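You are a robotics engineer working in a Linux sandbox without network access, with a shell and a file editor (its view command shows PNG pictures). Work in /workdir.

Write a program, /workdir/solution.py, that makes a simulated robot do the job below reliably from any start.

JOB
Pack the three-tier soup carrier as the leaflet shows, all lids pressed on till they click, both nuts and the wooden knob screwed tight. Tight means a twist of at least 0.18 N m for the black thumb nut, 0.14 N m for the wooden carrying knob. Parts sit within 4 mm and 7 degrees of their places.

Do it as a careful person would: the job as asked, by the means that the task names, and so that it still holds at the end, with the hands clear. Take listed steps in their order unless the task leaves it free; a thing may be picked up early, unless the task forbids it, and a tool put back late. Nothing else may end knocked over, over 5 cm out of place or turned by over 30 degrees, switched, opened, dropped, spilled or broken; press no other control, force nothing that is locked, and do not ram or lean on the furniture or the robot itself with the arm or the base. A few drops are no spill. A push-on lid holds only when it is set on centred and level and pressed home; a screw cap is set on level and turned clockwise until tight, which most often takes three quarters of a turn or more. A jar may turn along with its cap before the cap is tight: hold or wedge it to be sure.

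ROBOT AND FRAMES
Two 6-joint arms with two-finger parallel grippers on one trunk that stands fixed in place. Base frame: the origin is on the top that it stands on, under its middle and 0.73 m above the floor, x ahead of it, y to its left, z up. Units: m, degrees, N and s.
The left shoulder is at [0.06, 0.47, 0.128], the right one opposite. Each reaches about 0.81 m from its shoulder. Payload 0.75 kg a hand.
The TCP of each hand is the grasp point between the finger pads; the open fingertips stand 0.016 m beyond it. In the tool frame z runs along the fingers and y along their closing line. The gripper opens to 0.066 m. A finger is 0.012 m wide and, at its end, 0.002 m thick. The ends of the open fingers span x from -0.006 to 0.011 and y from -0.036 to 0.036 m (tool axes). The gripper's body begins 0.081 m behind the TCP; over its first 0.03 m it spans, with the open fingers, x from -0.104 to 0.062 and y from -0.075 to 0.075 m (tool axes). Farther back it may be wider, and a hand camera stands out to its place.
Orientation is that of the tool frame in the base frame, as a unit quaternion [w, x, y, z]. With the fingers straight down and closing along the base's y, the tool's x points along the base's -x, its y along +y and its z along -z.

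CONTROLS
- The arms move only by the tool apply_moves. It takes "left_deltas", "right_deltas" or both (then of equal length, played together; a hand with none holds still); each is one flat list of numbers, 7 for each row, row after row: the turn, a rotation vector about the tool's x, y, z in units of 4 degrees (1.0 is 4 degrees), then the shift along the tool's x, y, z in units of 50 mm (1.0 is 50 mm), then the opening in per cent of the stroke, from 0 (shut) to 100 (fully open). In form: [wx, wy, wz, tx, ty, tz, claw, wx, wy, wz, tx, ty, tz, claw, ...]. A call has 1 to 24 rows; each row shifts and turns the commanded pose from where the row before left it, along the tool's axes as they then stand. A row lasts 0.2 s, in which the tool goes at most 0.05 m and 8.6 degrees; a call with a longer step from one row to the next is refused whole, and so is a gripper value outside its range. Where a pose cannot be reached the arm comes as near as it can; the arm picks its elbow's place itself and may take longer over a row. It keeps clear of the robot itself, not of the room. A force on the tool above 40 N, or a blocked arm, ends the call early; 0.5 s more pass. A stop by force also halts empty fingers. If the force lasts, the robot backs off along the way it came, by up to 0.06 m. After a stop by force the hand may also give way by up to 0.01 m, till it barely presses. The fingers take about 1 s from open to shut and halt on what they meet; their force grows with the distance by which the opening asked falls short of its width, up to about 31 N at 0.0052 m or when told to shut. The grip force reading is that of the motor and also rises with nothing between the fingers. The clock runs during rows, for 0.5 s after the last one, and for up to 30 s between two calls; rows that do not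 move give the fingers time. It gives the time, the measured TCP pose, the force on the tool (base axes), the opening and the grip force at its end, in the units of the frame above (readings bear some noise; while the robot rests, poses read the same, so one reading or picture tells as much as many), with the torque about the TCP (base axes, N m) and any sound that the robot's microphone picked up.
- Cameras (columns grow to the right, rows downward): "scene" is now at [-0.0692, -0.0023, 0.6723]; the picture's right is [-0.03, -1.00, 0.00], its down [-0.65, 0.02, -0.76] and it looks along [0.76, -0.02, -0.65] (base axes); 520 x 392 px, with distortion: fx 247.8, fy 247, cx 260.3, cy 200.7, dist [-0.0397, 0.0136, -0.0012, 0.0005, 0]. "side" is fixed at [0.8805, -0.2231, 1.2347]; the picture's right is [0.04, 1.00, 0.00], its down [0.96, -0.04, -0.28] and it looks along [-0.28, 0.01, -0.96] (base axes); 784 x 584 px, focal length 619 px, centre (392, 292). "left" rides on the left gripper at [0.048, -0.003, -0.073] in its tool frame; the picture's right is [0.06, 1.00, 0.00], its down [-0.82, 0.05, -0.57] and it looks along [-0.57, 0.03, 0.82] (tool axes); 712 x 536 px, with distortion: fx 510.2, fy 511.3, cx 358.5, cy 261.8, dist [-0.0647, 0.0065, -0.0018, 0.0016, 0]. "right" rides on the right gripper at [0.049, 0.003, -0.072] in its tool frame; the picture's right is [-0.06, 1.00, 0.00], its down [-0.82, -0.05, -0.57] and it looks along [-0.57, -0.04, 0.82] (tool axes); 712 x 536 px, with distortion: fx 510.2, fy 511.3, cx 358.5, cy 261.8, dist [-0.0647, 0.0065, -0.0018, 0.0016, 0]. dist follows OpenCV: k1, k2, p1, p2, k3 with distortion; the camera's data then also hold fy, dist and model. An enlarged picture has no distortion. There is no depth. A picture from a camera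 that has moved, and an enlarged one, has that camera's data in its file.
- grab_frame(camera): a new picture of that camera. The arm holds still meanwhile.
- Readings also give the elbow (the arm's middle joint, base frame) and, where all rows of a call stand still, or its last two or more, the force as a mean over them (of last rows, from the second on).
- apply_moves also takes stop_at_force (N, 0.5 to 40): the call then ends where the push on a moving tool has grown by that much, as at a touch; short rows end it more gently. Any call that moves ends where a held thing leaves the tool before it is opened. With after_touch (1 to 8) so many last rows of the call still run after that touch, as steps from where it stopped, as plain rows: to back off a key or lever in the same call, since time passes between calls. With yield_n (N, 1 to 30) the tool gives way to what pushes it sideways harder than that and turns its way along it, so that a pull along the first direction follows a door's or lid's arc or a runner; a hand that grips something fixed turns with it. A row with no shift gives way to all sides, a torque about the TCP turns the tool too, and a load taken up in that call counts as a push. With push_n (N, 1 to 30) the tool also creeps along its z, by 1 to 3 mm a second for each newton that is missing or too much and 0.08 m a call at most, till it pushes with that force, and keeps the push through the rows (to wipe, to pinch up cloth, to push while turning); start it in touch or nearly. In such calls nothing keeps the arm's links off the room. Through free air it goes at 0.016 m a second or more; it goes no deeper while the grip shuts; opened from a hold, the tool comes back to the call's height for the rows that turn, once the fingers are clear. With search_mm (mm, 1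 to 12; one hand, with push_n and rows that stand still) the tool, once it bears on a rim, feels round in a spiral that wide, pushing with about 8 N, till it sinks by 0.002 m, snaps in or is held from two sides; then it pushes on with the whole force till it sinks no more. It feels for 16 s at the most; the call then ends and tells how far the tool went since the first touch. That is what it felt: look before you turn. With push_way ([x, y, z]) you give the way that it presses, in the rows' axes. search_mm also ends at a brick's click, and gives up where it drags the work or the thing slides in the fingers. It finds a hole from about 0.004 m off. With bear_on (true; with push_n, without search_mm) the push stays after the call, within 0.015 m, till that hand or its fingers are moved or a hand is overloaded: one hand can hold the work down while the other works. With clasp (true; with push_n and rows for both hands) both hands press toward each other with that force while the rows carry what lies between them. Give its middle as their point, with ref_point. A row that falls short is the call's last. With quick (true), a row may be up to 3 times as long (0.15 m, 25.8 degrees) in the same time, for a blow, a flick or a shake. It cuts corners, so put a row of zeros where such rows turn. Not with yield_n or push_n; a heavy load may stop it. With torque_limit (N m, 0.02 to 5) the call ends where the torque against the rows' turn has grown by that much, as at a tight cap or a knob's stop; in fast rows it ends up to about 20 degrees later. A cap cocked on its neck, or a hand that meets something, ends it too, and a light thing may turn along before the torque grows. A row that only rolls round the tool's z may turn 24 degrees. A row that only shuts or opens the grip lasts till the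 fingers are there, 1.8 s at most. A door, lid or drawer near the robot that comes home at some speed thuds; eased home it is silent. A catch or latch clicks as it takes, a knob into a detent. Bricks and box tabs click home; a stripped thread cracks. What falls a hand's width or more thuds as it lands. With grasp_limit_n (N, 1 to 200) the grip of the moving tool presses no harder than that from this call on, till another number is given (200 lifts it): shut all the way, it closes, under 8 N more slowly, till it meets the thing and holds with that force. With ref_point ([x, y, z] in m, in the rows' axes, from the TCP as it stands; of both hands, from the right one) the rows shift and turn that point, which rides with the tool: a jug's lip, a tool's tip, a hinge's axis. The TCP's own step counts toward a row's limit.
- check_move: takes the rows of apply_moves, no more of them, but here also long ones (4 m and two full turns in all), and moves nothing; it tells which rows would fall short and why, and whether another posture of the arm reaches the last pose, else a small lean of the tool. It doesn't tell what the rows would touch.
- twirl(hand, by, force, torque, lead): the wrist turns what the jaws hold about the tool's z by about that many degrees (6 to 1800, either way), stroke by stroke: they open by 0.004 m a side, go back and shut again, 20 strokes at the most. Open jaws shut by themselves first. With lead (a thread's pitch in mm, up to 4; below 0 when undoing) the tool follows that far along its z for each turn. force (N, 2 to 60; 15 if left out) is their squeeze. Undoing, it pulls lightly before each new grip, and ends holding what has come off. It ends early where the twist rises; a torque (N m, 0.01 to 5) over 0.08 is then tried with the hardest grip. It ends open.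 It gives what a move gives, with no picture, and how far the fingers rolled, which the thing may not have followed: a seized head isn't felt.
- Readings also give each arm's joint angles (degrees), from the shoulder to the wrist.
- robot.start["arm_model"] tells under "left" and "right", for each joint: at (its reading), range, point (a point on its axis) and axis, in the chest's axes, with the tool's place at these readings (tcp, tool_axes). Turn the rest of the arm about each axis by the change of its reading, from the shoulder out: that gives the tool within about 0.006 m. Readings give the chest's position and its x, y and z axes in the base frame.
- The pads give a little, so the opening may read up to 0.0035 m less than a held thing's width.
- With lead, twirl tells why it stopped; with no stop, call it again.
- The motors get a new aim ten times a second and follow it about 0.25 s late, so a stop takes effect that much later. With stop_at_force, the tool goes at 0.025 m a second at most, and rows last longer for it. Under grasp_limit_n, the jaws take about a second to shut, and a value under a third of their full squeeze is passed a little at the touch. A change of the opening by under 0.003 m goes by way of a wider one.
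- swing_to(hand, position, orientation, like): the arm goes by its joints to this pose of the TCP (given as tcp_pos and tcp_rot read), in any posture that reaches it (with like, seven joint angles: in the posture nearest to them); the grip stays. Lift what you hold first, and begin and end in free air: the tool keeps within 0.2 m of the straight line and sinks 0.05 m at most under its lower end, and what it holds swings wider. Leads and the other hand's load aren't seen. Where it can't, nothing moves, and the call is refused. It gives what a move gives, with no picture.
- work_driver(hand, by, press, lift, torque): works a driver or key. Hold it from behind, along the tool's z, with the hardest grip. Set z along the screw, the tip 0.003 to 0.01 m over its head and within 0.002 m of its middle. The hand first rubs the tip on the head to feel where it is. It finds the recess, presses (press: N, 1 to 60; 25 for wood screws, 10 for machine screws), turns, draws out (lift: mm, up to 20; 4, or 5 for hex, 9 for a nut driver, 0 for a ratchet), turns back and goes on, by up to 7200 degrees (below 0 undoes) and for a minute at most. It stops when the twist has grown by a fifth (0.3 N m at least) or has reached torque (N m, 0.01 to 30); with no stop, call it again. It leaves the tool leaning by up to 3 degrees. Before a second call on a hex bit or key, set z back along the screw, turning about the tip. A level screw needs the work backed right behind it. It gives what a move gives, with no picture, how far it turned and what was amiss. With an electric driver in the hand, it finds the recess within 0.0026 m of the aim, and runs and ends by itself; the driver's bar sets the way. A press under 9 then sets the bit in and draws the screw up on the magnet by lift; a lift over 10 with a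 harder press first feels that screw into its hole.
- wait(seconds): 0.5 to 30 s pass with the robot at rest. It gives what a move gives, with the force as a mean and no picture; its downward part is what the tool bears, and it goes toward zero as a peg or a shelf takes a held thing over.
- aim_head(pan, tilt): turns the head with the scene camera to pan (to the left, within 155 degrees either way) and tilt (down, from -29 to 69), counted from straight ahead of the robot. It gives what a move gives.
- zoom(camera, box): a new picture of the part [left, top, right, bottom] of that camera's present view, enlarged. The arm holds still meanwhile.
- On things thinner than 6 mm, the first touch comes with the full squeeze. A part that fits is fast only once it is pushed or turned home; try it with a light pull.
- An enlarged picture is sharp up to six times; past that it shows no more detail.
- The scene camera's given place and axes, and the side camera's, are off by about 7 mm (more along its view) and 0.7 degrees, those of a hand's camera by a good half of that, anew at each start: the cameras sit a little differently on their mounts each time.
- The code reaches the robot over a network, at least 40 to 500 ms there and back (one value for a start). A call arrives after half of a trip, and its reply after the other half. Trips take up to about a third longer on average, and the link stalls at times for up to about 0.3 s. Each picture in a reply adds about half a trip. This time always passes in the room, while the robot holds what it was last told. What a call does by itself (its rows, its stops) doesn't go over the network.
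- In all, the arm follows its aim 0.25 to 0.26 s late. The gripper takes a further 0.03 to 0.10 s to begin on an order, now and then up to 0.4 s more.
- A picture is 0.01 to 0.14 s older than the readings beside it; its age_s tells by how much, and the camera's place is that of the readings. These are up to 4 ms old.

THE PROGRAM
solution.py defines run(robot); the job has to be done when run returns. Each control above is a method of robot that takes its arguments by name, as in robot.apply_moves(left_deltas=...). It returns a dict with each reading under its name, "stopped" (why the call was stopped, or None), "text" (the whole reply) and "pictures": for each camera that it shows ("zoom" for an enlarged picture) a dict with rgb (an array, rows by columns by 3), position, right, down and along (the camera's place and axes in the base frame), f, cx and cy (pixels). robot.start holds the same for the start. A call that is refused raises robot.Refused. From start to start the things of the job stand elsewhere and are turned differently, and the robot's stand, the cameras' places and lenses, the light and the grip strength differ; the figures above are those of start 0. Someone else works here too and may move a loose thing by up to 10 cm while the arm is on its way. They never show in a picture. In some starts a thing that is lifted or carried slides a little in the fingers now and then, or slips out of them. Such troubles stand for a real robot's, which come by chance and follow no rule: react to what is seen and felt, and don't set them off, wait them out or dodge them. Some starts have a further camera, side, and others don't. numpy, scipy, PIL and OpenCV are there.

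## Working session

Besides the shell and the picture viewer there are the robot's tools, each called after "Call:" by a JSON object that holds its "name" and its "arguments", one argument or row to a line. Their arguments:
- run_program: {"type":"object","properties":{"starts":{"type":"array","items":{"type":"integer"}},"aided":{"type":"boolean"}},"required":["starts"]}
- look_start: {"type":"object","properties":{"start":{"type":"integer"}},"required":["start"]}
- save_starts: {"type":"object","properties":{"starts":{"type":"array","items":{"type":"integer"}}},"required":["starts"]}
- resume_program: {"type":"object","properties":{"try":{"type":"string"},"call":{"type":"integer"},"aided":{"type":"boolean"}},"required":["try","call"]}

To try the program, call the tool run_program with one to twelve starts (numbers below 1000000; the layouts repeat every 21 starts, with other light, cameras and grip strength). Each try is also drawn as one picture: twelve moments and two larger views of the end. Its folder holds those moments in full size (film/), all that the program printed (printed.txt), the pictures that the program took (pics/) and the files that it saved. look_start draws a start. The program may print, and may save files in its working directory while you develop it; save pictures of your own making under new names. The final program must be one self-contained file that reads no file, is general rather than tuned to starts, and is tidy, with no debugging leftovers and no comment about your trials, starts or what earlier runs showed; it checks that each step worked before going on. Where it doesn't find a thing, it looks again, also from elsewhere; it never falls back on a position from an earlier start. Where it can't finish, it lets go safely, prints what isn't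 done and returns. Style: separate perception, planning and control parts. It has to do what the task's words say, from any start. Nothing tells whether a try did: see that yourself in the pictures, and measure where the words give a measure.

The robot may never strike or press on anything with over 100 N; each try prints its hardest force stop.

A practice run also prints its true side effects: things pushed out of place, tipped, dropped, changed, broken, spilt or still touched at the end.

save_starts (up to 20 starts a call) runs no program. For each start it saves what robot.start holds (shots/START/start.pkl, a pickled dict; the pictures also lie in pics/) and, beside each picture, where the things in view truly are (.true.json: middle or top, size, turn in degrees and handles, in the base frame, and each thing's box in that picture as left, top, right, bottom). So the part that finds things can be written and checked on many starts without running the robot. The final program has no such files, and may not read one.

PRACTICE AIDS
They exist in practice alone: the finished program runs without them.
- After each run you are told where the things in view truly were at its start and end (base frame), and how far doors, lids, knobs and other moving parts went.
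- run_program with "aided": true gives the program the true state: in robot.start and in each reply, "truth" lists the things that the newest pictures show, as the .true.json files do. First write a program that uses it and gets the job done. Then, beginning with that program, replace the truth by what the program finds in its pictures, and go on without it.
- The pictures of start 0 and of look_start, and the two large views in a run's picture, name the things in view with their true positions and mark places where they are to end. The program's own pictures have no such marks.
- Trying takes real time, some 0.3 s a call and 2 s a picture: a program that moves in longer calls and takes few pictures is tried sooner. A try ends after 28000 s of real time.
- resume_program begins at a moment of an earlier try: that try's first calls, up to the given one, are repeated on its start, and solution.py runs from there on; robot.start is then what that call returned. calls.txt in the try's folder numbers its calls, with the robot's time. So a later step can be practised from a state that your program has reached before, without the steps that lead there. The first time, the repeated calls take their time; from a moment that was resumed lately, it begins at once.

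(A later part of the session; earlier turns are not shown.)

```bash
cd /workdir && cat src/h_grips.py
```

```text
from g_paths import *

# =============================================================================
# Planning: grips, and how to bring a thing to its place
# =============================================================================

PAD = np.array([2, 0, 8]) * MM
SPREAD_TO_TAKE, SPREAD_TO_LEAVE, SPREAD_TO_TWIST = 12 * MM, 5 * MM, 18 * MM
FREE = 12 * MM
SIGHT = rot_y(-23 * DEG) @ UP
MOVE_COST, DROP_COST, SLANT_COST = 2.0, 0.2 / MM, 12.0
PITCHES = (-20, -10, 0, 10, 20, 30, 38, 45, 50, 54, 57, 60)
STEEP_PITCHES = (10, 20, 26, 32, 38, 44, 50)
TURNING_PITCHES = (-160, -135, -125, -70, -55, -45, 35, 45, 110, 135, 145, 180)
TIP_HEIGHT = 3.5 * MM

# tool: the tool's pose in the thing's frame. width: what is between the pads.
# slouch: the tilt with which the thing is let fall flat, where the hand would else meet the table.
Grip = collections.namedtuple("Grip", "tool width cost slouch")
# One end of a move: the tool's pose there, and the height from which it comes straight down.
End = collections.namedtuple("End", "cost tool rise")
NO_END = End(np.inf, None, 0.0)


def grips_at(spot, yaws, width, pitches=PITCHES, cost=0.0):
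    """Grips, leaning by the pitches toward the yaws, whose fingertips come down to a spot (millimetres, degrees)."""
    grips = []
    for yaw, pitch in itertools.product(yaws, pitches):
        axes = rot_z(yaw * DEG) @ rot_y(np.pi - pitch * DEG)
        tips = (FINGER_CORNERS[:4] - PAD) @ axes[2]
        tool = make_pose(np.multiply(spot, MM) - axes @ PAD - UP * tips.min(), axes)
        grips.append(Grip(tool, width * MM, cost + ((pitch - 10) / 60) ** 2, (pitch - 50) * DEG * (60 < pitch < 90)))
    return grips


def turning_grips(kind, height, width, yaw=0):
    """Grips from all around a point of a thing's axis, with which it is turned by a right angle at a time."""
    grips, spot = [], UP * height * MM
    for pitch in TURNING_PITCHES:
        axes = rot_z(yaw * DEG) @ rot_y(np.pi - pitch * DEG)
        ways = np.sign(axes[:, 2].round(6))
        tips = ((FINGER_CORNERS[:4] - PAD) @ axes.T * ways).max(0)
        depths = np.where(ways > 0, kind.shape.high - spot, spot - kind.shape.low) - TIP_HEIGHT
        grips.append(Grip(make_pose(spot - ways * np.maximum(tips - depths, 0) - axes @ PAD, axes), width * MM, 6.0, 0))
    return grips


WALL_GRIPS = [grip for bearing in range(45, 136, 15) for grip in grips_at(
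    rot_z(bearing * DEG) @ [58.7, 0, 33.5], (bearing - 90, bearing + 90), 2.5, (0, 15, 30, 40, 50), ((bearing - 90) / 70) ** 2)]
BOWL_GRIPS = [grip._replace(tool=make_pose(axes=rot_x(-np.pi / 2)) @ grip.tool)
              for yaw, width in ((30, 35), (-30, 35), (58, 41), (-58, 41))
              for grip in grips_at((0, -125, 1.3), (yaw, yaw + 180), width, (20, 35, 48), 8.0)]
GRIPS = {
    BLUE_TIN: WALL_GRIPS, GREEN_TIN: WALL_GRIPS, RED_TIN: WALL_GRIPS,
    ROLL: grips_at((0, 0, 7), [0], 38.8, (-15, 15, *PITCHES, 70, 80)) + grips_at((0, 0, 15), [0], 38, cost=2.0)
    + turning_grips(ROLL, 14, 38.8),
    POT: grips_at((0, 0, 13), [0], 42, (*PITCHES, 65, 72)) + grips_at((0, 0, 20.5), [0], 42, STEEP_PITCHES, 1.0)
    + turning_grips(POT, 17, 42),
    POT_LID: grips_at((0, 0, 3), [0], 48.8, (*PITCHES, 67, 74, 81)) + turning_grips(POT_LID, 7.5, 48.8)
    + grips_at((0, 0, 6.5), [0], 48.8, STEEP_PITCHES, 1.2) + grips_at((0, 0, 10), [0], 48.8, STEEP_PITCHES, 5.0),
    PHIAL: grips_at((0, 0, 26), [0], 19.2) + grips_at((0, 0, 30), [0], 19.2, STEEP_PITCHES, 1.0)
    + grips_at((0, 0, 13), [0], 18, (45, 52, 58), 0.1) + grips_at((-6.3, 0, 11), [0], 18, (38, 45, 52, 58), 0.6)
    + grips_at((-2.5, 0, 12), [0], 18, [90]) + grips_at((-6.5, 0, 22), [0], 19, (110, 122, 135))
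    + turning_grips(PHIAL, 20, 18),
    STEEL_LID: grips_at((0, 0, 10), [0], 27.6),
    NUT: grips_at((0, 0, 4), [0], 29, (*PITCHES, 67, 74, 81, 88)) + grips_at((0, 0, 10), [0], 29, STEEP_PITCHES, 4.0)
    + turning_grips(NUT, 8, 29),
    KNOB: grips_at((0, 0, 13), [0], 37.6, (*PITCHES, 65)) + turning_grips(KNOB, 20, 37.6),
    YOKE: [grip for x, z in ((0, 0), (22, -2), (-22, -2), (12, 1.2), (-12, 1.2))
           for grip in grips_at((x, 0, z), (0, 180), 24, PITCHES[2::1 + (z > 0)], max(z, 0))],
    SPOON: grips_at((0, 0, 130), (0, 180), 4.4) + grips_at((0, 0, 88), (0, 180), 3, (60, 70))
    + grips_at((0, 0, 117), (90, 270), 32, cost=1.0) + turning_grips(SPOON, 92, 11.8, 90) + BOWL_GRIPS}


def twisting_grips(height, depth, width):
    """Grips whose axis of roll meets a round thing's axis at a height, and at a depth beyond the TCP (millimetres)."""
    return [Grip(make_pose(UP * (height + 4 * np.sin(pitch)) * MM, rot_y(np.pi - pitch)) @ make_pose(-UP * depth * MM),
                 width * MM, pitch / (8 * DEG), 0) for pitch in np.arange(0, 43, 3) * DEG]


# Lids are pressed with the shut fingertips; nuts and the knob are turned by the wrist.
FASTENING_GRIPS = {NUT: twisting_grips(11, 11, 29), KNOB: twisting_grips(21, 6, 37.6),
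                   **{kind: grips_at((-2, 0, kind.height / MM + 4), [0], 0, PITCHES[2:]) for kind in (POT_LID, STEEL_LID)}}


def likenesses(kind, pose, slouch=0.0):
    """The poses in which a thing looks as it does in this one, each tipped by slouch."""
    if kind.period:
        turns = np.arange(0, 2 * np.pi - 0.01, kind.period)
    else:
        turns = np.arange(0, 360, 15) * DEG + np.arctan2(pose[2, 1], pose[2, 0]) * (tilt_of(pose) > 10 * DEG)
    lift = UP * kind.foot * np.sin(slouch)
    return [pose @ make_pose(lift, rot_z(turn) @ rot_y(slouch)) for turn in turns]


def nearest_likeness(kind, pose, near):
    turn = yaw_of(inverse(pose) @ near)
    return pose @ make_pose(axes=rot_z(turn - wrap(turn, kind.period) if kind.period else turn))


def awkwardness(q):
    """The cost of a posture: high near the joints' limits, and with the wrist wound up."""
    if q is None:
        return np.inf
    slack = np.minimum(q - JOINT_LOW, JOINT_HIGH - q)
    return 2.5 * np.exp(-slack / (8 * DEG)).sum() + 0.15 * q[3] ** 2 + 0.04 * q[5] ** 2


def tightness(fingers, ground, palm):
    """The cost of the hand's clearances. A graze is a last resort."""
    if fingers < -0.6 * MM or ground < 0.2 * MM or palm < 0.8 * MM:
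        return np.inf
    grazing = fingers < 0.2 * MM or ground < 0.7 * MM or palm < 2 * MM
    return 3 * (np.exp(-fingers / (2.5 * MM)) + np.exp(-ground / MM) + 1.7 * np.exp(-palm / (5 * MM))) + 5 * grazing


def free_rise(room, kind, pose):
    """How far a thing has to be lifted to be clear of all others."""
    skin = apply(pose, kind.skin[::2])
    rises = np.arange(0.02, 0.2, 0.006)
    return next((rise for rise in rises if room.tree.query(skin + rise * UP, distance_upper_bound=FREE)[0].min() > 0.8 * FREE), rises[-1])


def come_down(room, tool, opening, least_rise, worst):
    """The end at a tool pose, unless it costs more than worst. The tighter the way down is, the closer it is checked."""
    cost, rise, reached = 0.0, 0.0, 0.0
    while rise < least_rise + 0.12:
        raised = shifted(tool, rise * UP)
        q = room.arm.joints(raised)
        if q is None:
            return End(cost + 0.5, tool, reached) if reached >= least_rise else NO_END
        fingers, ground, palm = room.around_hand(raised, opening)
        palm = min(palm, room.around_links(q))
        cost, reached = max(cost, awkwardness(q) + tightness(fingers, ground, palm) + SLANT_COST * tool[2, 1] ** 2), rise
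        if cost >= worst:
            return NO_END
        if rise >= least_rise and min(fingers, ground, palm) > FREE:
            break
        step = np.clip(min(1.3 * palm, 0.01 + fingers), 0.005, 0.02)
        rise = min(rise + step, least_rise) if rise < least_rise else rise + step
    return End(cost, tool, reached)


def best_end(room, poses, grip, spread, least_rise):
    """The best way for the room's arm to have a thing at one of the poses, with that grip."""
    best = NO_END
    options = [(awkwardness(room.arm.joints(tool)), tool) for tool in poses @ grip.tool if tool[2, 2] < 0.05 and abs(tool[2, 1]) < 0.4]
    for least, tool in sorted(options, key=rank):
        if least < best.cost:
            best = min(best, come_down(room, tool, grip.width + spread, least_rise, best.cost), key=rank)
    return best


class Stop:
    """A pose at which a thing is taken or left, with the best end there for each arm and grip."""

    def __init__(self, rooms, kind, pose, spread=SPREAD_TO_TAKE, rest=False):
        self.poses, self.spread = {room.arm: pose for room in rooms}, spread
        poses, rise = likenesses(kind, pose), free_rise(rooms[0], kind, pose)
        self.ends = [best_end(room, likenesses(kind, pose, grip.slouch) if rest and grip.slouch else poses, grip, spread, rise)
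                     for room in rooms for grip in GRIPS[kind]]
        self.costs = np.array([end.cost for end in self.ends]) + [grip.cost / 2 for _ in rooms for grip in GRIPS[kind]]

    def join(self, other):
        """Takes in the ends that another stop has for a further arm."""
        self.poses, self.ends, self.costs = {**self.poses, **other.poses}, self.ends + other.ends, np.r_[self.costs, other.costs]
        return self

    def to(self, other):
        """The cost of one move from here to another stop."""
        return np.min(self.costs + other.costs) + MOVE_COST

    def by_one_arm_to(self, other):
        """The least that the ends here and at another stop cost for the same arm."""
        return sum(stop.costs.reshape(len(SIDES), -1).min(1) for stop in (self, other)).min()

    def by_a_rest_to(self, other):
        """About what it costs at the least to get to another stop with a change of grip on the way."""
        return self.costs.min() + other.costs.min() + 2.5 * MOVE_COST


def rooms_without(world, thing, further=()):
    return [Room(world, arm, thing, False, further) for arm in world.arms.values()]


def first_stop(world, thing):
    """The stop at which a thing is taken, with the fingers less wide apart if there is no room otherwise."""
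    rooms = rooms_without(world, thing)
    stop = Stop(rooms, thing.kind, thing.pose)
    if stop.costs.min() > 5:
        narrow = Stop(rooms, thing.kind, thing.pose, SPREAD_TO_LEAVE)
        narrow.costs += 1.5
        stop = min(stop, narrow, key=lambda option: option.costs.min())
    np.add.at(stop.costs, thing.grips_tried, 0.6)
    return stop


def last_stop(rooms, seat):
    """The stop at which a part is let go at its seat, by each arm no higher above it than need be."""
    def lowest(room):
        best = None
        for drop in seat.drops:
            extra = DROP_COST * (drop - seat.drops[0])
            if not best or best.costs.min() > 2 + extra:
                stop = Stop([room], seat.kind, shifted(seat.pose, drop * UP), SPREAD_TO_LEAVE)
                stop.costs += extra
                best = min(stop, best or stop, key=lambda option: option.costs.min())
        return best

    return functools.reduce(Stop.join, map(lowest, rooms))


def resting_places(world, thing, room):
    """A few level poses with free space around them: near either arm, between them, and beyond the frame."""
    kind = thing.kind
    spots = grid([0.2, -0.5], [0.64, 0.5], 0.015)
    space = cKDTree(room.points[room.points[:, 2] < 0.2, :2]).query(spots)[0]
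    radius = max(kind.radius, thing.toppled * kind.height / 2)
    gaps = world.off_board(spots)
    level = (gaps < -max(kind.foot, 0.4 * radius) - 0.004) | (gaps > radius + 0.008)
    spots, space, gaps = (values[level & (space > radius + 0.01)] for values in (spots, space - radius, gaps))
    spans = np.array([norm(spots - arm.chain.shoulder[:2]) for arm in world.arms.values()]).T
    costs = 4 * np.exp(-space / 0.02) + 30 * np.maximum(0.36 - spans.min(1), 0)
    nearby, beyond = 2 * norm(spots - thing.middle[:2]), 99 * (spots[:, 0] < world.of(FRAME)[0].pose[0, 3] + 0.06)
    wishes = [*itertools.product([nearby], ((0.52, 2), (0.57, 0.72), (0.62, 0.72), (0.59, 0.62))),
              *itertools.product([beyond], ((0.62, 0.72), (0.65, 0.65), (0.66, 0.7)))]
    chosen = {np.argmin(costs + wish + 60 * np.maximum(spans - reaches[::way], 0).sum(1))
              for wish, reaches in wishes for way in (1, -1) if len(spots)}
    stances = [rot_z(turn) for turn in np.arange(0, kind.period or 1, 60 * DEG) if kind is not SPOON]
    stances += [rot_z(turn * DEG) @ rot_x(np.pi / 2) for turn in (-145, -35, 35, 145) if thing.toppled]
    return [*(holder.pose for holder in world.of(HOLDER) if kind is SPOON),
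            *(kind.resting_on([*spots[i], BOARD_TOP * (gaps[i] < 0)], axes) for i in chosen for axes in stances)]


# One move of a thing, with the cost of all that bring it to its goal, and whether it is the last of them.
Move = collections.namedtuple("Move", "cost thing way arm grip take spread goal leave last")


def plan_move(world, thing, finish, reserved=()):
    """The first of the moves that bring a thing to its last stop; with reserved points, one to a rest clear of them."""
    start = first_stop(world, thing)
    if start.costs.min() == np.inf:
        raise Unable(f"no hand can take the {thing.name}")
    rooms = rooms_without(world, thing, reserved)
    left = {} if reserved else {finish: 0.0}
    if reserved or start.to(finish) > start.by_a_rest_to(finish):
        rests = [Stop(rooms, thing.kind, pose, rest=True) for pose in resting_places(world, thing, rooms[0])]
        left.update({rest: min(rest.to(finish), 100 if reserved else np.inf) for rest in rests})
        for rest, other in 3 * list(itertools.permutations(rests, 2)):
            left[rest] = min(left[rest], rest.to(other) + left[other])
    cost, stop = min(((start.to(stop) + left[stop], stop) for stop in left), key=rank, default=(np.inf, None))
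    if cost == np.inf:
        raise Unable(f"no hand can place the {thing.name}")
    way = np.argmin(start.costs + stop.costs)
    room, grip = list(itertools.product(rooms, GRIPS[thing.kind]))[way]
    return Move(cost, thing, way, room.arm, grip, start.ends[way], start.spread, stop.poses[room.arm], stop.ends[way], stop is finish)


def passing_trouble(world, thing, start, finish):
    """How hard it is to pass a thing to the other arm, where only that one can bring it to its last stop."""
    if thing.kind is SPOON:
        return start.to(finish) - MOVE_COST
    if start.by_one_arm_to(finish) <= start.by_a_rest_to(finish):
        return 0.0
    try:
        return max(plan_move(world, thing, finish).cost - start.by_a_rest_to(finish) - MOVE_COST, 0)
    except Unable:
        return np.inf


def hindrance(world, thing):
    """The small thing nearby without which a thing that is hard to take would be much easier to take, or None."""
    cost = min(first_stop(world, thing).costs.min(), 50)
    for other in sorted(world.known(), key=lambda other: norm(other.middle - thing.middle))[1:] if cost > 7 else ():
        if other.kind in SMALL_KINDS and not other.parent and norm(other.middle - thing.middle) < 0.16:
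            cleared = copy.deepcopy(world)
            cleared.things[world.things.index(other)].lose()
< truncated lines 278-286 >
..., grip, spread, free_rise(room, thing.kind, poses[0]))


def plan_leave(world, move):
    """The end at which the held thing comes to its move's goal, as it now lies in the hand."""
    thing, grip = move.thing, move.grip._replace(tool=inverse(move.thing.relative))
    end = plan_end(world, move.arm, thing, likenesses(thing.kind, move.goal, 0 if move.last else grip.slouch), grip, SPREAD_TO_LEAVE)
    if end is not NO_END:
        return end
    if np.any(np.abs(difference(grip.tool, move.grip.tool)) > sigmas(5, 5, 8, 8) * (2 if thing.kind is SPOON else 1)):
        raise Unable(f"the {thing.name} lies askew in the hand")
    return move.leave._replace(tool=move.leave.tool @ inverse(move.grip.tool) @ grip.tool)


def plan_rest(world, arm, thing, grip):
    """The best end at which a held thing can be put down."""
    grip = grip._replace(tool=inverse(thing.relative))
    return min([NO_END, *(plan_end(world, arm, thing, likenesses(thing.kind, pose, grip.slouch), grip, SPREAD_TO_LEAVE)
                          for pose in resting_places(world, thing, Room(world, arm, thing)))], key=rank)


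def plan_regrip(world, arm, roll):
    """The tool pose nearby that has the open fingers lowest and most squarely around a roll, or None."""
    room, tips = Room(world, arm, roll), apply(arm.pose, FINGER_CORNERS)[:, 2].min()
    aside = (roll.middle - apply(arm.pose, PAD))[:2]
    tools = (shifted(arm.pose, [*(share * aside), roll.pose[2, 3] + height - tips])
             for share in (1, 0.5) for height in np.arange(14, 22.1, 2) * MM)
    return next((tool for tool in tools if tightness(*room.around_hand(tool, arm.opening)) < 5), None)


def best_fastening(world, kind, pose):
    """The cost, arm, grip and end with which a part at a pose is best pressed or turned home."""
    best = (np.inf, None, None, NO_END)
    for grip, room in itertools.product(FASTENING_GRIPS[kind], rooms_without(world, None)):
        if grip.cost < best[0]:
            end = best_end(room, likenesses(kind, pose), grip, SPREAD_TO_TWIST * bool(grip.width), 0.012)
            best = min(best, (end.cost + grip.cost, room.arm, grip, end), key=rank)
    return best


def stroke_range(room, tool, opening, most_slant):
    """How far the open hand can roll back and on from a tool pose, with the fingers' closing line about level."""
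    ends = []
    for way in (-1, 1):
        for angle in way * np.arange(10, 161, 5) * DEG:
            q = room.arm.joints(rolled := tool @ make_pose(axes=rot_z(angle)))
            if q is None or abs(q[5]) > 160 * DEG or abs(rolled[2, 1]) > most_slant or room.around_hand(rolled, opening)[2] < 8 * MM:
                break
        ends.append(angle - way * 5 * DEG)
    return ends


def sights(world, arm, thing, middle, points, distances, turnings):
    """Yields clear tool poses from which the hand's camera faces a middle, each after the share of points that is hidden."""
    room = Room(world, arm)
    others = [*world.solids(but=thing), *(solid for other in world.arms.values() if other is not arm for solid in other.solids())]
    for distance, axes in itertools.product(distances, turnings):
        eye = middle - axes @ SIGHT * distance
        pose = make_pose(eye - axes @ CAMERA_IN_TOOL, axes)
        q = arm.joints(pose)
        if awkwardness(q) < 2 and room.clearance(q, FULL_OPENING, None) > TRAVEL_MARGIN:
            yield np.any([shape.hides(place, eye, points) for shape, place in others], 0).mean(), pose


def plainest_first(options, most_hidden):
    """Yields the poses of sights: those with little hidden in their order, then the others."""
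    poorer = []
    for hidden, pose in options:
        if hidden < most_hidden:
            yield pose
        else:
            poorer.append((hidden, pose))
    yield from (pose for _, pose in sorted(poorer, key=rank))


def facing(arm, spot, leans, turns):
    """Tool axes that lean toward a spot from the arm's side (degrees)."""
    outward = np.arctan2(*(spot - arm.chain.shoulder)[1::-1])
    return [rot_z(outward + turn * DEG) @ rot_y(np.pi - lean * DEG) for lean in leans for turn in turns]


def viewpoints(world, arm, thing, tool):
    """Tool poses from which the hand's camera shows a thing, at first those turned about as the given one."""
    middle, points = (thing.middle + apply(tool, PAD)) / 2, apply(thing.pose, thing.kind.surface[::5])
    distances = np.array([1, 1.3, 1.7, 2.2]) * (0.12 + thing.kind.shape.radius)
    alike = [tool[:3, :3] @ rot_y(max(np.arcsin(-tool[2, 0]) - most * DEG, 0)) for most in (15, 30, 45)]
    options = (option for turnings in (alike, facing(arm, middle, (15, 32, 50, 65), (0, 50, -50)))
               for option in sights(world, arm, thing, middle, points, distances, turnings))
    return plainest_first(options, 0.6 if thing.parent or thing.kind is FRAME else 0.3)


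def watchpoints(world, arm, thing):
    """Tool poses from which an idle hand's camera shows, from the side, the foot of what the other hand holds."""
    foot = thing.pose[:3, 3]
    turnings = [axes @ rotation(SIGHT * roll * DEG) for roll in (0, 75, -75)
                for axes in facing(arm, foot, (50, 35, 20), (0, 20, -20, 40, -40, 60, -60, 80, -80, 100, -100))]
    points = np.vstack([foot + ring(15, 3, 12), np.linspace(foot, thing.middle, 5)[1:]])
    return plainest_first(sights(world, arm, thing, thing.middle, points, (0.26, 0.33, 0.4), turnings), 0.05)


# -----------------------------------------------------------------------------
# The places in the carrier
# -----------------------------------------------------------------------------

class Place:
    """A pose that is fixed to a thing, with the play that a part has there (millimetres)."""

    def __init__(self, base, position, play):
        self.base, self.relative, self.play = base, make_pose(np.multiply(position, MM)), play * MM

    @property
    def pose(self):
        return self.base.pose @ self.relative


class Seat(Place):
    """Where a part belongs.

    On its way down, it meets an edge at each gate, the last of them depth above the seat.
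    It is let go at one of the drops, and stands proud by so much until it is pressed or screwed home.
    """

    def __init__(self, kind, base, position, depth, play, gates=(), drops=(), proud=0):
        super().__init__(base, position, play)
        self.kind, self.drops, self.proud = kind, np.multiply(drops or [proud], MM), proud * MM
        self.gates = [*gates, Place(base, np.add(position, UP * depth), play)]
        self.part, self.tolerance = None, {YOKE: 7, SPOON: 5.5, PHIAL: 4}.get(kind, 2.8) * MM

    def holds_part(self, proud=0.0):
        """Tells whether the part is believed to be in its seat, or at the most so far above. A stud centres what is on it."""
        if not self.part or not self.part.found or self.part.parent is not self.base:
            return False
        right = nearest_likeness(self.kind, self.pose, self.part.pose)
        miss = difference(self.part.pose, right)
        heights = (apply(self.part.pose, self.kind.surface) - apply(right, self.kind.surface))[:, 2]
        centred = norm(miss[:2]) < (0.8 * self.kind.foot if self.kind in (NUT, KNOB) else self.tolerance)
        down = heights.max() < (proud + 4.5 * MM if proud else self.tolerance)
        return centred and down and norm(miss[3:]) < (12 if proud else 6) * DEG


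def spoon_seat(base, position):
    return Seat(SPOON, base, position, 34, 1.3, drops=(4, 12, 20))


def leaflet_seats(frame):
    """Yields the seats in the leaflet's order; each must have its part before the next is drawn."""
    rods = [Place(frame, (0, 0, 150), 4.5), Place(frame, (0, 0, 133), 2.2)]
    yield (blue := Seat(BLUE_TIN, frame, (0, 0, 8), 0, 2.2, rods))
    for x, y in itertools.product((24, -24), repeat=2):
        yield Seat(ROLL, blue.part, (x, y, 4), 20, 2.5, drops=(11, 16, 22, 30))
    yield (green := Seat(GREEN_TIN, blue.part, (0, 0, 46), 4.2, 1.2, rods))
    pots = [Seat(POT, green.part, (x, 0, 4), 6.1, 1.5, drops=(0, 3, 8)) for x in (28, -28)]
    yield from pots
    for pot in pots:
        yield Seat(POT_LID, pot.part, (0, 0, 17), 12, 1.2, drops=(3, 5.5), proud=1.5)
    for y in (39, -39):
        yield Seat(PHIAL, green.part, (0, y, 4), 12, 1.8, drops=(0, 4, 8))
    yield (red := Seat(RED_TIN, green.part, (0, 0, 46), 4.2, 1.2, rods))
    yield Seat(STEEL_LID, red.part, (0, 0, 46), 4.2, 1.4, proud=2)
    yield (yoke := Seat(YOKE, frame, (0, 0, 171), 16, 1.3))
    for x in (ROD_X, -ROD_X):
        yield Seat(NUT, frame, (x, 0, 175.2), 12, 1.2, proud=5.5)
    yield spoon_seat(frame, (0, SOCKET_Y, 8))
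    yield Seat(KNOB, yoke.part, (0, 0, 4.2), 13, 1.2, proud=5.5)


# -----------------------------------------------------------------------------
# Where the frame is to stand while it is packed
# -----------------------------------------------------------------------------

ROD_RISE = 0.045
ROD_GRIPS = [grips_at((x, 0, 143), np.arange(-150, 151, 15) + 180 * (x > 0), 10.4, (35, 45, 55)) for x in (ROD_X, -ROD_X)]


def stations(world):
    """Poses for the frame between the boards, as near an arm as the larger things allow, the most promising first."""
    larger = np.vstack([apply(thing.pose, thing.kind.skin) for thing in world.known()
                        if thing.kind not in (FRAME, BOARD, *SMALL_KINDS)])
    spots = grid([0.3, -0.2], [0.62, 0.2], 0.003)
    spots = spots[np.minimum(cKDTree(larger[:, :2]).query(spots)[0] - 0.004, world.off_board(spots)) > FRAME.radius + 0.005]
    options = []
    for arm, turn in itertools.product(world.arms.values() if len(spots) else (), np.array([0, 30, -30, 55, -55]) * DEG):
        spot = spots[norm(spots - arm.chain.shoulder[:2]).argmin()]
        way, yaw = spot - arm.chain.shoulder[:2], yaw_of(world.of(FRAME)[0].pose) + turn
        askew = abs(np.cos(yaw - np.arctan2(way[1], way[0])))
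        options.append((norm(way) - 0.03 * way[1] + 0.02 * abs(turn) + 0.03 * askew, make_pose([*spot, 0], rot_z(yaw))))
    return [pose for _, pose in sorted(options, key=rank)]


def loose(world, kind):
    """The things of a kind that are not in the carrier, the nearest to an arm first."""
    things = [thing for thing in world.of(kind) if thing.found and not thing.seated]
    return sorted(things, key=lambda thing: min(norm(thing.middle - arm.chain.shoulder) for arm in world.arms.values()))


class Rehearsal:
    """Packs the carrier in thought, with the frame at a station.

    early: the things that are easier to take before the frame is moved. late: those best taken right after that.
    reserved: points of the packed carrier and of the frame's way.
    """

    def __init__(self, world, station):
        self.station, self.finishes, self.early, self.late = station, {}, [], []
        self.troubles = [plan_carry(world, world.of(FRAME)[0], station)[0] / 2]
        disc = np.vstack([ring(radius, 8, 60) for radius in np.linspace(20, FRAME.radius / MM, 4)])
        self.way = np.vstack([middle + disc for middle in np.linspace(world.of(FRAME)[0].pose[:3, 3], station[:3, 3], 8)])
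        moved = copy.deepcopy(world)
        moved.of(FRAME)[0].relative = station
        packed = copy.deepcopy(moved)
        for seat in leaflet_seats(packed.of(FRAME)[0]):
            seat.part = part = [*loose(packed, seat.kind), *(thing for thing in packed.of(seat.kind) if not thing.found)][0]
            self.finishes[seat.kind] = finish = last_stop(rooms_without(packed, part), seat)
            self.troubles.append(finish.costs.min())
            if part.found:
                start = first_stop(packed, part)
                self.troubles += [passing_trouble(packed, part, start, finish), start.costs.min()]
                number = packed.things.index(part)
                for moment, things in ((moved, self.late), (world, self.early)):
                    if seat.kind in SMALL_KINDS and self.troubles[-1] > 2.5:
                        cost = first_stop(moment, moment.things[number]).costs.min() + 0.7
                        things += [world.things[number]] * bool(cost < self.troubles[-1])
                        self.troubles[-1] = min(cost, self.troubles[-1])
            part.relative, part.parent, part.seated = seat.pose, None, True
            if seat.kind in (NUT, KNOB):
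                self.troubles.append(best_fastening(packed, seat.kind, shifted(seat.pose, seat.proud * UP))[0])
        self.reserved = [self.way, *(apply(thing.pose, thing.kind.skin) for thing in packed.of(FRAME, GREEN_TIN, RED_TIN))]
        self.cost = norm(np.minimum(self.troubles, 50)) if self.troubles[0] < np.inf else np.inf

    def in_the_way(self, thing):
        return cKDTree(self.way[:, :2]).query(apply(thing.pose, thing.kind.surface)[:, :2])[0].min() < 0.007


def plan_station(world):
    """The rehearsal at the first station from which packing is easy, or else at the best."""
    rehearsals = []
    for station in stations(world):
        rehearsals.append(Rehearsal(world, station))
        best = min(rehearsals, key=lambda rehearsal: rehearsal.cost)
        if max(best.troubles) < 3.4 + 0.35 * len(rehearsals):
            break
    if not rehearsals:
        raise Unable("there is no room for the frame")
    return best


def apart(grips):
    """Tells whether two hands with these grips on the frame keep clear of each other, also as they come down."""
    skins = [np.vstack([apply(pose, HAND_SKINS[shape]) for shape, pose in hand_solids(grip.tool, 0.04)]) for grip in grips]
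    tree = cKDTree(skins[0])
    return all(tree.query(skins[1] + way * ROD_RISE * UP, distance_upper_bound=0.03)[0].min() > 0.025 for way in (-1, 0, 1))


def plan_carry(world, frame, station):
    """For each arm, a grip on a rod that serves from where the frame is to the station; the cost of these comes first."""
    def options(room, grips):
        costs = [sum(best_end(room, [pose], grip, 0.02, ROD_RISE).cost for pose in (frame.pose, station)) for grip in grips]
        return [(cost + grip.cost, grip) for cost, grip in zip(costs, grips) if cost < np.inf]

    rooms = rooms_without(world, frame)
    pairs = [(one[0] + other[0], (one[1], other[1])) for way in (1, -1)
             for one, other in itertools.product(*map(options, rooms, ROD_GRIPS[::way]))]
    cost, grips = next((pair for pair in sorted(pairs, key=rank) if apart(pair[1])), (np.inf, ()))
    return cost, {room.arm: grip for room, grip in zip(rooms, grips)}


def carrying_legs(grips, start, station):
    """The legs along which hands with these grips lift the frame, carry it and set it down."""
    stops = [start, shifted(start, 0.014 * UP), shifted(station, 0.014 * UP), shifted(station, -MM * UP)]
    legs = [{hand: follow(hand.arm, [changed(a, difference(b, a) * share) @ grip.tool for share in np.linspace(0, 1, 12)])
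             for hand, grip in grips.items()} for a, b in zip(stops, stops[1:])]
    if any(path is None for paths in legs for path in paths.values()):
        raise Unable("the frame's way is out of reach")
    return legs
```

```bash
cd /workdir && cat dev/harness.py | head -150; cat lr; cat dev/stub.py
```

```text
"""Dev wrapper: logging to log.txt, overlays in ov/, checkpoints for resume."""
import os;os.environ['OMP_NUM_THREADS']=os.environ['OPENBLAS_NUM_THREADS']='1'
import sys,pickle,time,re,glob,shutil,traceback
if os.path.basename(os.getcwd())!='workdir' and not os.path.exists('src'): shutil.copytree('/workdir/src','src',ignore=shutil.ignore_patterns('__pycache__'))
sys.path.insert(0,os.path.abspath('src'));sys.dont_write_bytecode=True
from l_job import *
import c_parts,l_job,k_skills,h_grips,j_looking
cv2.setNumThreads(1);np.set_printoptions(precision=1,suppress=True,linewidth=200,floatmode='fixed')
class S: n=0;clock=0;log=None;robot=None;job=None;last=None;cams={}
UN=np.repeat([MM,DEG],3)
def f1(v): return '['+' '.join('%.1f'%x for x in np.ravel(v))+']'
def log(*a):
    if S.log is None: S.log=open('log.txt','w',buffering=1)
    print(S.n,'%.0fs'%S.clock,*[f1(x) if isinstance(x,np.ndarray) else x for x in a],file=S.log)
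class Spy:
    def __init__(s,r): s.r=r;s.start=r.start;s.Refused=r.Refused
    def __getattr__(s,name):
        def f(**a):
            S.n+=1
            try: r=getattr(s.r,name)(**a)
            except s.Refused as e: log('REFUSED',name,e);raise
            S.last=r
            if 'clock' in r:
                S.clock=r['clock']
                ex=[x for x in r['text'].split('\n') if not re.match(r'(clock|left_|right_|chest|head pan|left joints allow|right joints allow|stops so far)',x) and 'mean' not in x]
                if ex: log('TEXT',name,ex)
            return r
        return f
class P(pickle.Pickler):
    def persistent_id(s,o):
        if isinstance(o,Kind): return next((k for k,v in vars(c_parts).items() if v is o),'sq%f'%(2*o.shape.high[1]))
        if isinstance(o,Spy): return 'robot'
        if isinstance(o,(Patch,Shape)): return 'none'
class U(pickle.Unpickler):
    def persistent_load(s,k): return S.robot if k=='robot' else None if k=='none' else squashed(ROLL,float(k[2:])) if k[:2]=='sq' else getattr(c_parts,k)
def mark(job,name):
    S.unables=0
    if 'clock' not in S.last: job.worker.driver.call('wait',seconds=.5)
    os.makedirs('ck',exist_ok=True);P(open(f'ck/{S.n}_{S.clock:.1f}_{name}.pkl','wb')).dump(job);log('MARK',name,'cpu',round(time.process_time()))
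    if name=='surveyed': P(open('world.pkl','wb')).dump(job.world);log('missing',[t.name for t in job.world.things if not t.found])
def wrapm(cls,name,before=None,after=None):
    o=getattr(cls,name)
    def f(*a,**k):
        c=before and before(*a,**k)
        r=o(*a,**k)
        if after: after(c,r,*a,**k)
        return r
    setattr(cls,name,f)
def overlay(W,v,fits):
    im=v.rgb[...,::-1].copy();p=Patch.__new__(Patch);p.view,p.pose,p.rgb,p.f,p.centre=v,v.pose,v.rgb,v.f,v.centre
    for t,f in fits.items():
        px=p.outline(f.kind.shape,t.pose if f.good else getattr(f,'pose',t.pose),f.things[v],4)[1]
        for x,y in np.rint(px).astype(int): im[y,x]=(0,255,0) if f.good else (0,0,255)
    os.makedirs('ov',exist_ok=True);cv2.imwrite(f'ov/{S.n}.jpg',im,[cv2.IMWRITE_JPEG_QUALITY,92,cv2.IMWRITE_JPEG_SAMPLING_FACTOR,cv2.IMWRITE_JPEG_SAMPLING_FACTOR_444])
def obs(c,fits,W,v,things,sought=None):
    if getattr(S,'target',None) not in fits: return
    f=fits[S.target];bad=[f'{t.name} q{g.quality:.2f} v{g.seen:.2f} s{g.surprise:.0f}' for t,g in fits.items() if t is not S.target and not g.good and g.seen>.3]
    log('    see',v.camera.name,S.target.name,'ok' if f.good else 'faint' if f.passable else 'BAD',f'q{f.quality:.2f} v{f.seen:.2f} s{f.surprise:.1f}',f.change/UN,f'+{sum(g.good for g in fits.values())-f.good}',*bad);overlay(W,v,fits)
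wrapm(World,'observe',None,obs)
wrapm(Looker,'look',lambda s,t,*a,**k:setattr(S,'target',t),lambda *a,**k:setattr(S,'target',None))
wrapm(Driver,'settle',lambda s,h,tool,pts,*a,**k:(S.n,(apply(h.arm.pose,pts)-apply(tool,pts)).mean(0)/MM),lambda c,r,s,h,tool,pts,*a,**k:log('    settle',S.n-c[0],c[1],'->',(apply(h.arm.pose,pts)-apply(tool,pts)).mean(0)/MM) if S.n>c[0] else 0)
wrapm(Driver,'sink',lambda s,h,d:apply(h.arm.pose,PAD),lambda c,r,s,h,d:log('    sink %.1f'%(d/MM),(apply(h.arm.pose,PAD)-c)/MM,'F',np.array(s.reading[h.side+'_ft_force'])))
wrapm(Driver,'set_fingers',None,lambda c,r,s,hs,o,*a,**k:o or log('    fingers',np.array([h.arm.opening/MM for h in hs])))
def gdesc(g): return 'pitch %.0f at %s'%(np.arctan2(-g.tool[2,0],-g.tool[2,2])/DEG,f1(g.tool[:3,3]/MM))
wrapm(Worker,'take',lambda s,m:log('MOVE',m.thing.name,s.hands[m.arm].side,gdesc(m.grip),'cost %.1f/%.1f'%(m.take.cost,m.cost),m.thing.pose[:3,3]/MM,'tilt %.0f'%(tilt_of(m.thing.pose)/DEG),'->',m.goal[:3,3]/MM,'SEAT' if m.last else 'rest'))
wrapm(Worker,'pass_gate',None,lambda c,r,s,h,g,*a:log('  gate',r,difference(h.held.pose,nearest_likeness(h.held.kind,g.pose,h.held.pose))/UN))
wrapm(Driver,'relax',lambda s,hs:[log('    force',np.array(s.reading[h.side+'_ft_force']),'z %.1f'%(h.arm.pose[2,3]/MM)) for h in hs])
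wrapm(Driver,'push',None,lambda c,r,s,h,f:log('    push',f,apply(h.arm.pose,TIP)/MM,'F',np.array(s.reading[h.side+'_ft_force'])))
wrapm(Worker,'approach',None,lambda c,r,s,t:log('FASTEN',t.name,r[0].side,gdesc(r[1]),'cost %.1f'%r[2].cost,t.pose[:3,3]/MM))
wrapm(Worker,'stroke',None,lambda c,r,s,h,t,g,tool,span,*e:log('  stroke',np.array(span)/DEG,e[0],'%.2f'%e[1],'-> %.0f'%(r[0]/DEG),r[1],t.relative[:3,3]/MM,s.world.of(FRAME)[0].pose[:2,3]/MM))
wrapm(Job,'fill',None,lambda c,r,j,s,k:s.part.found and s.part.parent is s.base and log('SEAT',s.kind.name,r,difference(s.part.pose,nearest_likeness(s.kind,s.pose,s.part.pose))/UN))
wrapm(Worker,'let_go',lambda s,h,place,base=None:log('    letgo',(h.held.pose-place)[:3,3]/MM,'tilt %.0f'%(tilt_of(h.held.pose)/DEG)))
wrapm(Looker,'find_again',lambda s,t:log('FIND',t.name,t.last_spot/MM),lambda c,r,s,t:log('FOUND',t.name,t.pose[:3,3]/MM,'tilt %.0f'%(tilt_of(t.pose)/DEG)))
k_skills.print=l_job.print=log
def rec_(c,r,s,aims,**k):
    with open('servo.pkl','ab') as f:
        for h in aims: pickle.dump(dict(n=S.n,t0=c[1],t=S.clock,side=h.side,q0=c[0][h][0],aim0=c[0][h][1],aims=np.array(aims[h]),q=h.arm.q,tau=h.arm.chain.weight_torques(h.arm.q,h.arm.load),who=[x.name for x in traceback.extract_stack()[-6:-1]],opt=k,ft=np.r_[s.reading[h.side+'_ft_force'],s.reading[h.side+'_ft_torque']]),f)
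oi=Unable.__init__
def ui(s,*a):
    oi(s,*a)
    if any(f.name in ('go_to_any','passing_trouble') for f in traceback.extract_stack()): return
    log('UNABLE',*a,[f.name for f in traceback.extract_stack()[-5:-1]]);S.unables=getattr(S,'unables',0)+1
    if S.unables>getattr(S,'most',99): raise KeyError('too many')
Unable.__init__=ui
for m,nm in (('find_things','surveyed'),('set_up','carried'),('complete','done')): wrapm(Job,m,None,lambda c,r,j,*a,nm=nm:S.nomark or mark(j,nm))
S.nomark=False
wrapm(Job,'set_up',None,lambda c,r,j:log('STATION',j.plan.station[:2,3]/MM,'%.0f'%(yaw_of(j.plan.station)/DEG),'max trouble %.1f'%max(j.plan.troubles)))
def go_on(job):
    if not job.plan: job.set_up()
    done=list(job.seats)
    for n,seat in enumerate(leaflet_seats(job.frame)):
        if n<len(done): seat.part=done[n].part
        else: job.complete(seat)
def load(robot):
    S.robot=Spy(robot);S.last=robot.start;S.clock=robot.start['clock']
    for f in sorted(glob.glob('/workdir/runs/*/ck/*.pkl'),key=lambda f:(round(abs(float(os.path.basename(f).split('_')[1])-S.clock),1),-os.path.getmtime(f)))[:6]:
        job=U(open(f,'rb')).load();r=job.worker.driver.reading
        if max(norm(np.subtract(r[h+'_tcp_pos'],robot.start[h+'_tcp_pos'])) for h in SIDES)<.003:
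            S.n=int(os.path.basename(f).split('_')[0]);S.job=job;[vars(c).setdefault('sums',.01*np.eye(6,7)) for c in job.world.cameras.values()];log('resumed',f);return job
    raise Exception('no checkpoint')
def main(robot,resume=None):
    S.most=1 if robot.start['clock']>1 else 5
    try:
        if robot.start['clock']>1: job=load(robot);(resume or go_on)(job)
        else: S.robot=Spy(robot);S.job=Job(S.robot);S.job.run();S.job.worker.stand_clear();log('FINISHED');print('finished')
    except Exception: log(traceback.format_exc()[-900:]);print(traceback.format_exc()[-100:])
#!/bin/bash
# lr run start from to
awk -v a=$3 -v b=$4 '$1>=a && $1<=b' /workdir/runs/$1_start$2/log.txt | grep -v MARK | sed -E "s/ [0-9]+s +/ /; s/; the commanded.*//" | cut -c1-${W:-140}
import sys;sys.path.insert(0,'/workdir/dev')
from harness import *
def run(robot):
    main(robot)
```

```bash
cd /workdir && W=150 ./lr 039 73 1120 1300 | grep -v "settle\|sink" | head -120
```

```text
1121 stroke [-50.0 50.0] 14 0.15 -> 100 False [75.0 0.0 176.6] [407.3 -17.9]
1122 see right nut ok q0.78 v1.00 s0.4 [-0.1 0.1 -0.2 -0.0 -0.0 -0.0] +1
1126 fingers [28.8]
1129 stroke [-50.0 50.0] 14 0.15 -> 100 False [74.9 0.0 176.4] [407.5 -17.9]
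1130 see right nut ok q0.76 v1.00 s0.5 [0.1 -0.0 -0.6 0.0 -0.0 -0.0] +1
1134 fingers [28.8]
1137 stroke [-50.0 50.0] 14 0.15 -> 100 False [75.0 0.1 176.1] [407.1 -18.2]
1138 see right nut ok q0.76 v1.00 s0.6 [0.4 -0.2 -0.4 0.1 -0.0 -0.0] +1
1142 fingers [29.1]
1145 stroke [-50.0 50.0] 14 0.15 -> 100 False [75.0 0.1 175.9] [407.3 -18.5]
1146 see right nut ok q0.77 v1.00 s0.6 [-0.0 0.1 -0.5 -0.0 -0.0 -0.0] +1
1150 fingers [28.2]
1152 TEXT apply_moves ['stopped in row 7 (right hand): the torque grew by the amount asked
1154 stroke [-50.0 50.0] 14 0.15 -> 61 True [75.0 0.1 175.5] [407.4 -18.4]
1155 see right nut ok q0.79 v1.00 s0.3 [0.2 -0.4 -0.1 0.1 -0.2 -0.2] +0
1156 see scene nut ok q0.83 v0.37 s0.7 [1.8 -0.1 -1.4 0.2 -0.2 0.0] +2
1157 see left nut ok q0.56 v0.34 s1.2 [0.7 -4.2 -0.8 0.0 -0.0 -0.0] +5 yoke q0.49 v0.87 s4
1161 fingers [27.6]
1164 stroke [-15.0 15.0] 200 0.36 -> 30 False [74.6 -0.1 175.7] [408.0 -18.7]
1165 see right nut ok q0.79 v1.00 s0.6 [-0.2 0.3 -0.3 0.1 0.0 0.0] +0
1169 fingers [29.1]
1171 TEXT apply_moves ['stopped in row 7 (right hand): the torque grew by the amount asked
1173 stroke [-50.0 50.0] 14 0.15 -> 68 True [74.6 -0.1 175.5] [407.8 -18.5]
1174 see right nut ok q0.80 v1.00 s0.2 [0.1 -0.3 0.1 -0.0 0.1 -0.1] +0
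1175 see scene nut ok q0.86 v0.52 s0.8 [2.1 0.0 -1.6 0.1 -0.1 0.0] +2
1176 see left nut ok q0.52 v0.27 s0.5 [0.3 -1.8 -0.3 -0.1 -0.0 -0.0] +5 yoke q0.46 v0.87 s4
1180 fingers [27.3]
1183 stroke [-15.0 15.0] 200 0.36 -> 30 False [74.4 -0.0 175.7] [408.1 -18.8]
1184 see right nut ok q0.80 v1.00 s0.5 [0.1 -0.2 -0.4 -0.0 0.1 -0.1] +0
1188 fingers [28.8]
1190 TEXT apply_moves ['stopped in row 7 (right hand): the torque grew by the amount asked
1192 stroke [-50.0 50.0] 14 0.15 -> 71 True [74.4 -0.1 175.5] [408.1 -18.9]
1193 see right nut ok q0.80 v1.00 s0.3 [0.4 0.1 -0.2 -0.1 0.0 0.1] +0
1194 see scene nut ok q0.84 v0.52 s0.6 [3.1 -0.2 -2.6 0.2 -0.2 0.0] +2
1195 see left nut ok q0.53 v0.27 s0.6 [0.4 -2.1 -0.4 -0.1 0.0 -0.0] +5 yoke q0.47 v0.87 s4
1199 fingers [27.3]
1202 stroke [-15.0 15.0] 200 0.36 -> 30 False [74.4 -0.0 175.8] [408.1 -18.9]
1203 see right nut ok q0.79 v1.00 s0.5 [0.1 -0.1 -0.5 0.2 -0.0 -0.0] +0
1207 fingers [28.5]
1209 TEXT apply_moves ['stopped in row 8 (right hand): the held thing left the tool
1211 stroke [-50.0 50.0] 14 0.15 -> 94 False [74.4 -0.0 175.5] [408.1 -19.0]
1212 see right nut ok q0.77 v1.00 s4.5 [11.9 4.2 -0.0 -0.2 0.2 0.4] +0
1217 fingers [29.1]
1219 TEXT apply_moves ['stopped in row 7 (right hand): the torque grew by the amount asked
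1221 stroke [-50.0 50.0] 14 0.15 -> 63 True [80.3 8.5 176.4] [408.9 -18.8]
1222 see right nut ok q0.81 v0.98 s0.7 [1.2 0.5 -0.8 0.2 -0.2 0.4] +0
1223 see scene nut ok q0.74 v0.55 s0.7 [2.9 -0.6 -2.3 -0.1 -0.0 -0.1] +0 yoke q0.23 v0.63 s3 steel lid q0.70 v0.45 s7
1224 see left nut ok q0.65 v0.38 s0.8 [0.4 -0.8 -0.5 -0.2 -0.0 -0.1] +0 red tin q0.23 v0.32 s3 steel lid q0.54 v0.66 s7 yoke q0.23 v0.77 s1
1228 fingers [27.6]
1230 TEXT apply_moves ['stopped in row 15 (right hand): the torque grew by the amount asked
1232 stroke [-15.0 15.0] 200 0.36 -> 25 True [80.5 8.6 175.9] [409.4 -18.8]
1233 see right nut ok q0.79 v0.98 s0.5 [0.6 0.6 -0.5 0.3 -0.1 0.3] +0
1234 see scene nut ok q0.72 v0.49 s1.0 [0.5 -0.5 -0.3 0.0 -0.0 -0.2] +0 yoke q0.24 v0.63 s2 steel lid q0.74 v0.42 s7
1235 see left nut ok q0.65 v0.45 s0.7 [0.2 -0.7 -0.4 -0.2 -0.0 -0.0] +0 green tin q0.49 v0.35 s7 red tin q0.26 v0.30 s5 steel lid q0.54 v0.66 s7 yoke 
1239 fingers [27.3]
1241 TEXT apply_moves ['stopped in row 15 (right hand): the torque grew by the amount asked
1243 stroke [-15.0 15.0] 200 0.36 -> 26 True [80.5 8.6 175.9] [409.4 -18.8]
1244 see right nut ok q0.78 v0.99 s0.4 [0.2 -0.1 -0.4 0.1 0.1 -0.1] +0
1245 see scene nut ok q0.72 v0.49 s0.7 [3.7 -0.4 -3.0 -0.0 -0.0 -0.0] +0 yoke q0.22 v0.63 s2 steel lid q0.75 v0.42 s7
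1246 see left nut ok q0.70 v0.45 s0.5 [-0.2 0.7 0.1 -0.3 -0.1 -0.0] +0 green tin q0.49 v0.36 s7 red tin q0.44 v0.40 s7 steel lid q0.56 v0.66 s6 yoke q
1251 see right nut ok q0.75 v1.00 s0.4 [0.4 0.5 -0.7 0.2 -0.2 0.0] +0 yoke q0.11 v0.45 s2
1252 see scene nut ok q0.78 v0.74 s0.7 [3.2 -0.6 -2.5 -0.1 -0.0 -0.1] +0 yoke q0.28 v0.64 s2 steel lid q0.76 v0.43 s6
1253 see left nut ok q0.66 v0.74 s1.2 [1.4 -4.0 -1.1 -0.3 0.4 -0.1] +0 green tin q0.51 v0.34 s6 red tin q0.45 v0.40 s6 steel lid q0.56 v0.65 s6 yoke q
1253 SEAT nut False [10.3 3.3 0.5 -0.1 -0.3 0.0]
1253 MOVE nut right pitch 30 at [-2.3 0.0 22.0] cost 0.4/2.8 [480.5 -58.0 175.6] tilt 0 -> [470.2 -61.3 180.5] SEAT
1255 see right nut ok q0.71 v0.99 s0.6 [0.0 0.7 -0.4 0.1 0.2 -0.0] +0 yoke q0.18 v0.53 s1
1258 see right nut ok q0.68 v0.99 s0.6 [-0.1 0.3 -0.3 0.1 -0.0 -0.0] +0
1260 fingers [26.0]
1262 UNABLE the right hand is held up ['take', 'lift', 'follow', 'expect']
1263 fingers [26.0]
1265 letgo [1.3 -2.8 0.9] tilt 0
1269 see right nut ok q0.73 v0.98 s0.9 [1.1 -1.4 -0.3 0.3 -0.1 -0.0] +0 yoke q0.15 v0.44 s2
1270 see scene nut ok q0.75 v0.41 s0.9 [5.3 -0.9 -4.3 -0.1 0.0 -0.0] +0 steel lid q0.72 v0.46 s9 yoke q0.34 v0.64 s4
1271 see left nut ok q0.70 v0.61 s0.9 [1.1 -3.3 -1.0 -0.4 0.2 -0.1] +0 steel lid q0.54 v0.68 s8 yoke q0.38 v0.79 s4 frame q0.35 v0.30 s1
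1271 MOVE nut right pitch 38 at [-3.3 0.0 21.9] cost 0.4/2.9 [481.6 -60.8 175.6] tilt 0 -> [470.1 -61.3 180.5] SEAT
1273 see right nut ok q0.71 v0.91 s1.0 [-0.0 0.7 -0.9 0.1 0.0 0.0] +0 yoke q0.16 v0.48 s1
1276 see right nut ok q0.70 v0.93 s0.9 [0.5 0.6 -0.5 0.0 0.0 0.0] +0
1278 fingers [26.0]
1280 UNABLE the right hand is held up ['take', 'lift', 'follow', 'expect']
1281 fingers [26.0]
1283 letgo [4.5 -6.3 1.3] tilt 0
1287 see right nut ok q0.71 v0.95 s2.4 [2.7 -4.0 -0.4 0.5 0.1 -0.1] +0 yoke q0.40 v0.37 s3
1288 see scene nut ok q0.83 v0.40 s1.1 [5.6 -0.9 -4.3 -0.0 -0.3 0.1] +1 steel lid q0.11 v0.39 s1
1289 see left nut ok q0.71 v0.43 s1.0 [1.1 -3.3 -1.2 -0.4 0.3 -0.3] +0 green tin q0.09 v0.31 s1 red tin q0.09 v0.34 s1 steel lid q0.13 v0.59 s1 yoke q
1289 MOVE nut right pitch 45 at [-4.2 0.0 21.5] cost 0.6/3.3 [486.1 -66.8 175.6] tilt 0 -> [471.2 -58.2 180.6] SEAT
1291 see right nut ok q0.79 v0.97 s0.6 [0.6 -0.0 -0.3 -0.3 -0.2 -0.1] +1 frame q0.01 v1.00 s0
1291 UNABLE the frame is not where it was ['f', 'take', 'inspect', 'check_standing']
1293 see right frame BAD q0.20 v0.32 s4.6 [7.5 -2.5 -0.2 4.6 1.8 -1.6] +1 steel lid q0.65 v0.72 s8 red tin q0.41 v0.51 s6 yoke q0.46 v0.75 s2
1294 see scene frame ok q0.51 v0.52 s3.9 [7.2 -1.5 6.5 -0.4 -2.8 -1.4] +1 red tin q0.42 v0.57 s7 steel lid q0.66 v0.66 s7
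1295 see left frame BAD q0.11 v0.37 s3.1 [-1.5 -0.6 2.5 -0.0 -0.4 -0.1] +0 red tin q0.32 v0.36 s4 yoke q0.20 v0.87 s3
1297 FASTEN nut right pitch 18 at [-3.4 0.0 22.7] cost 0.9 [486.4 -66.9 175.4]
```

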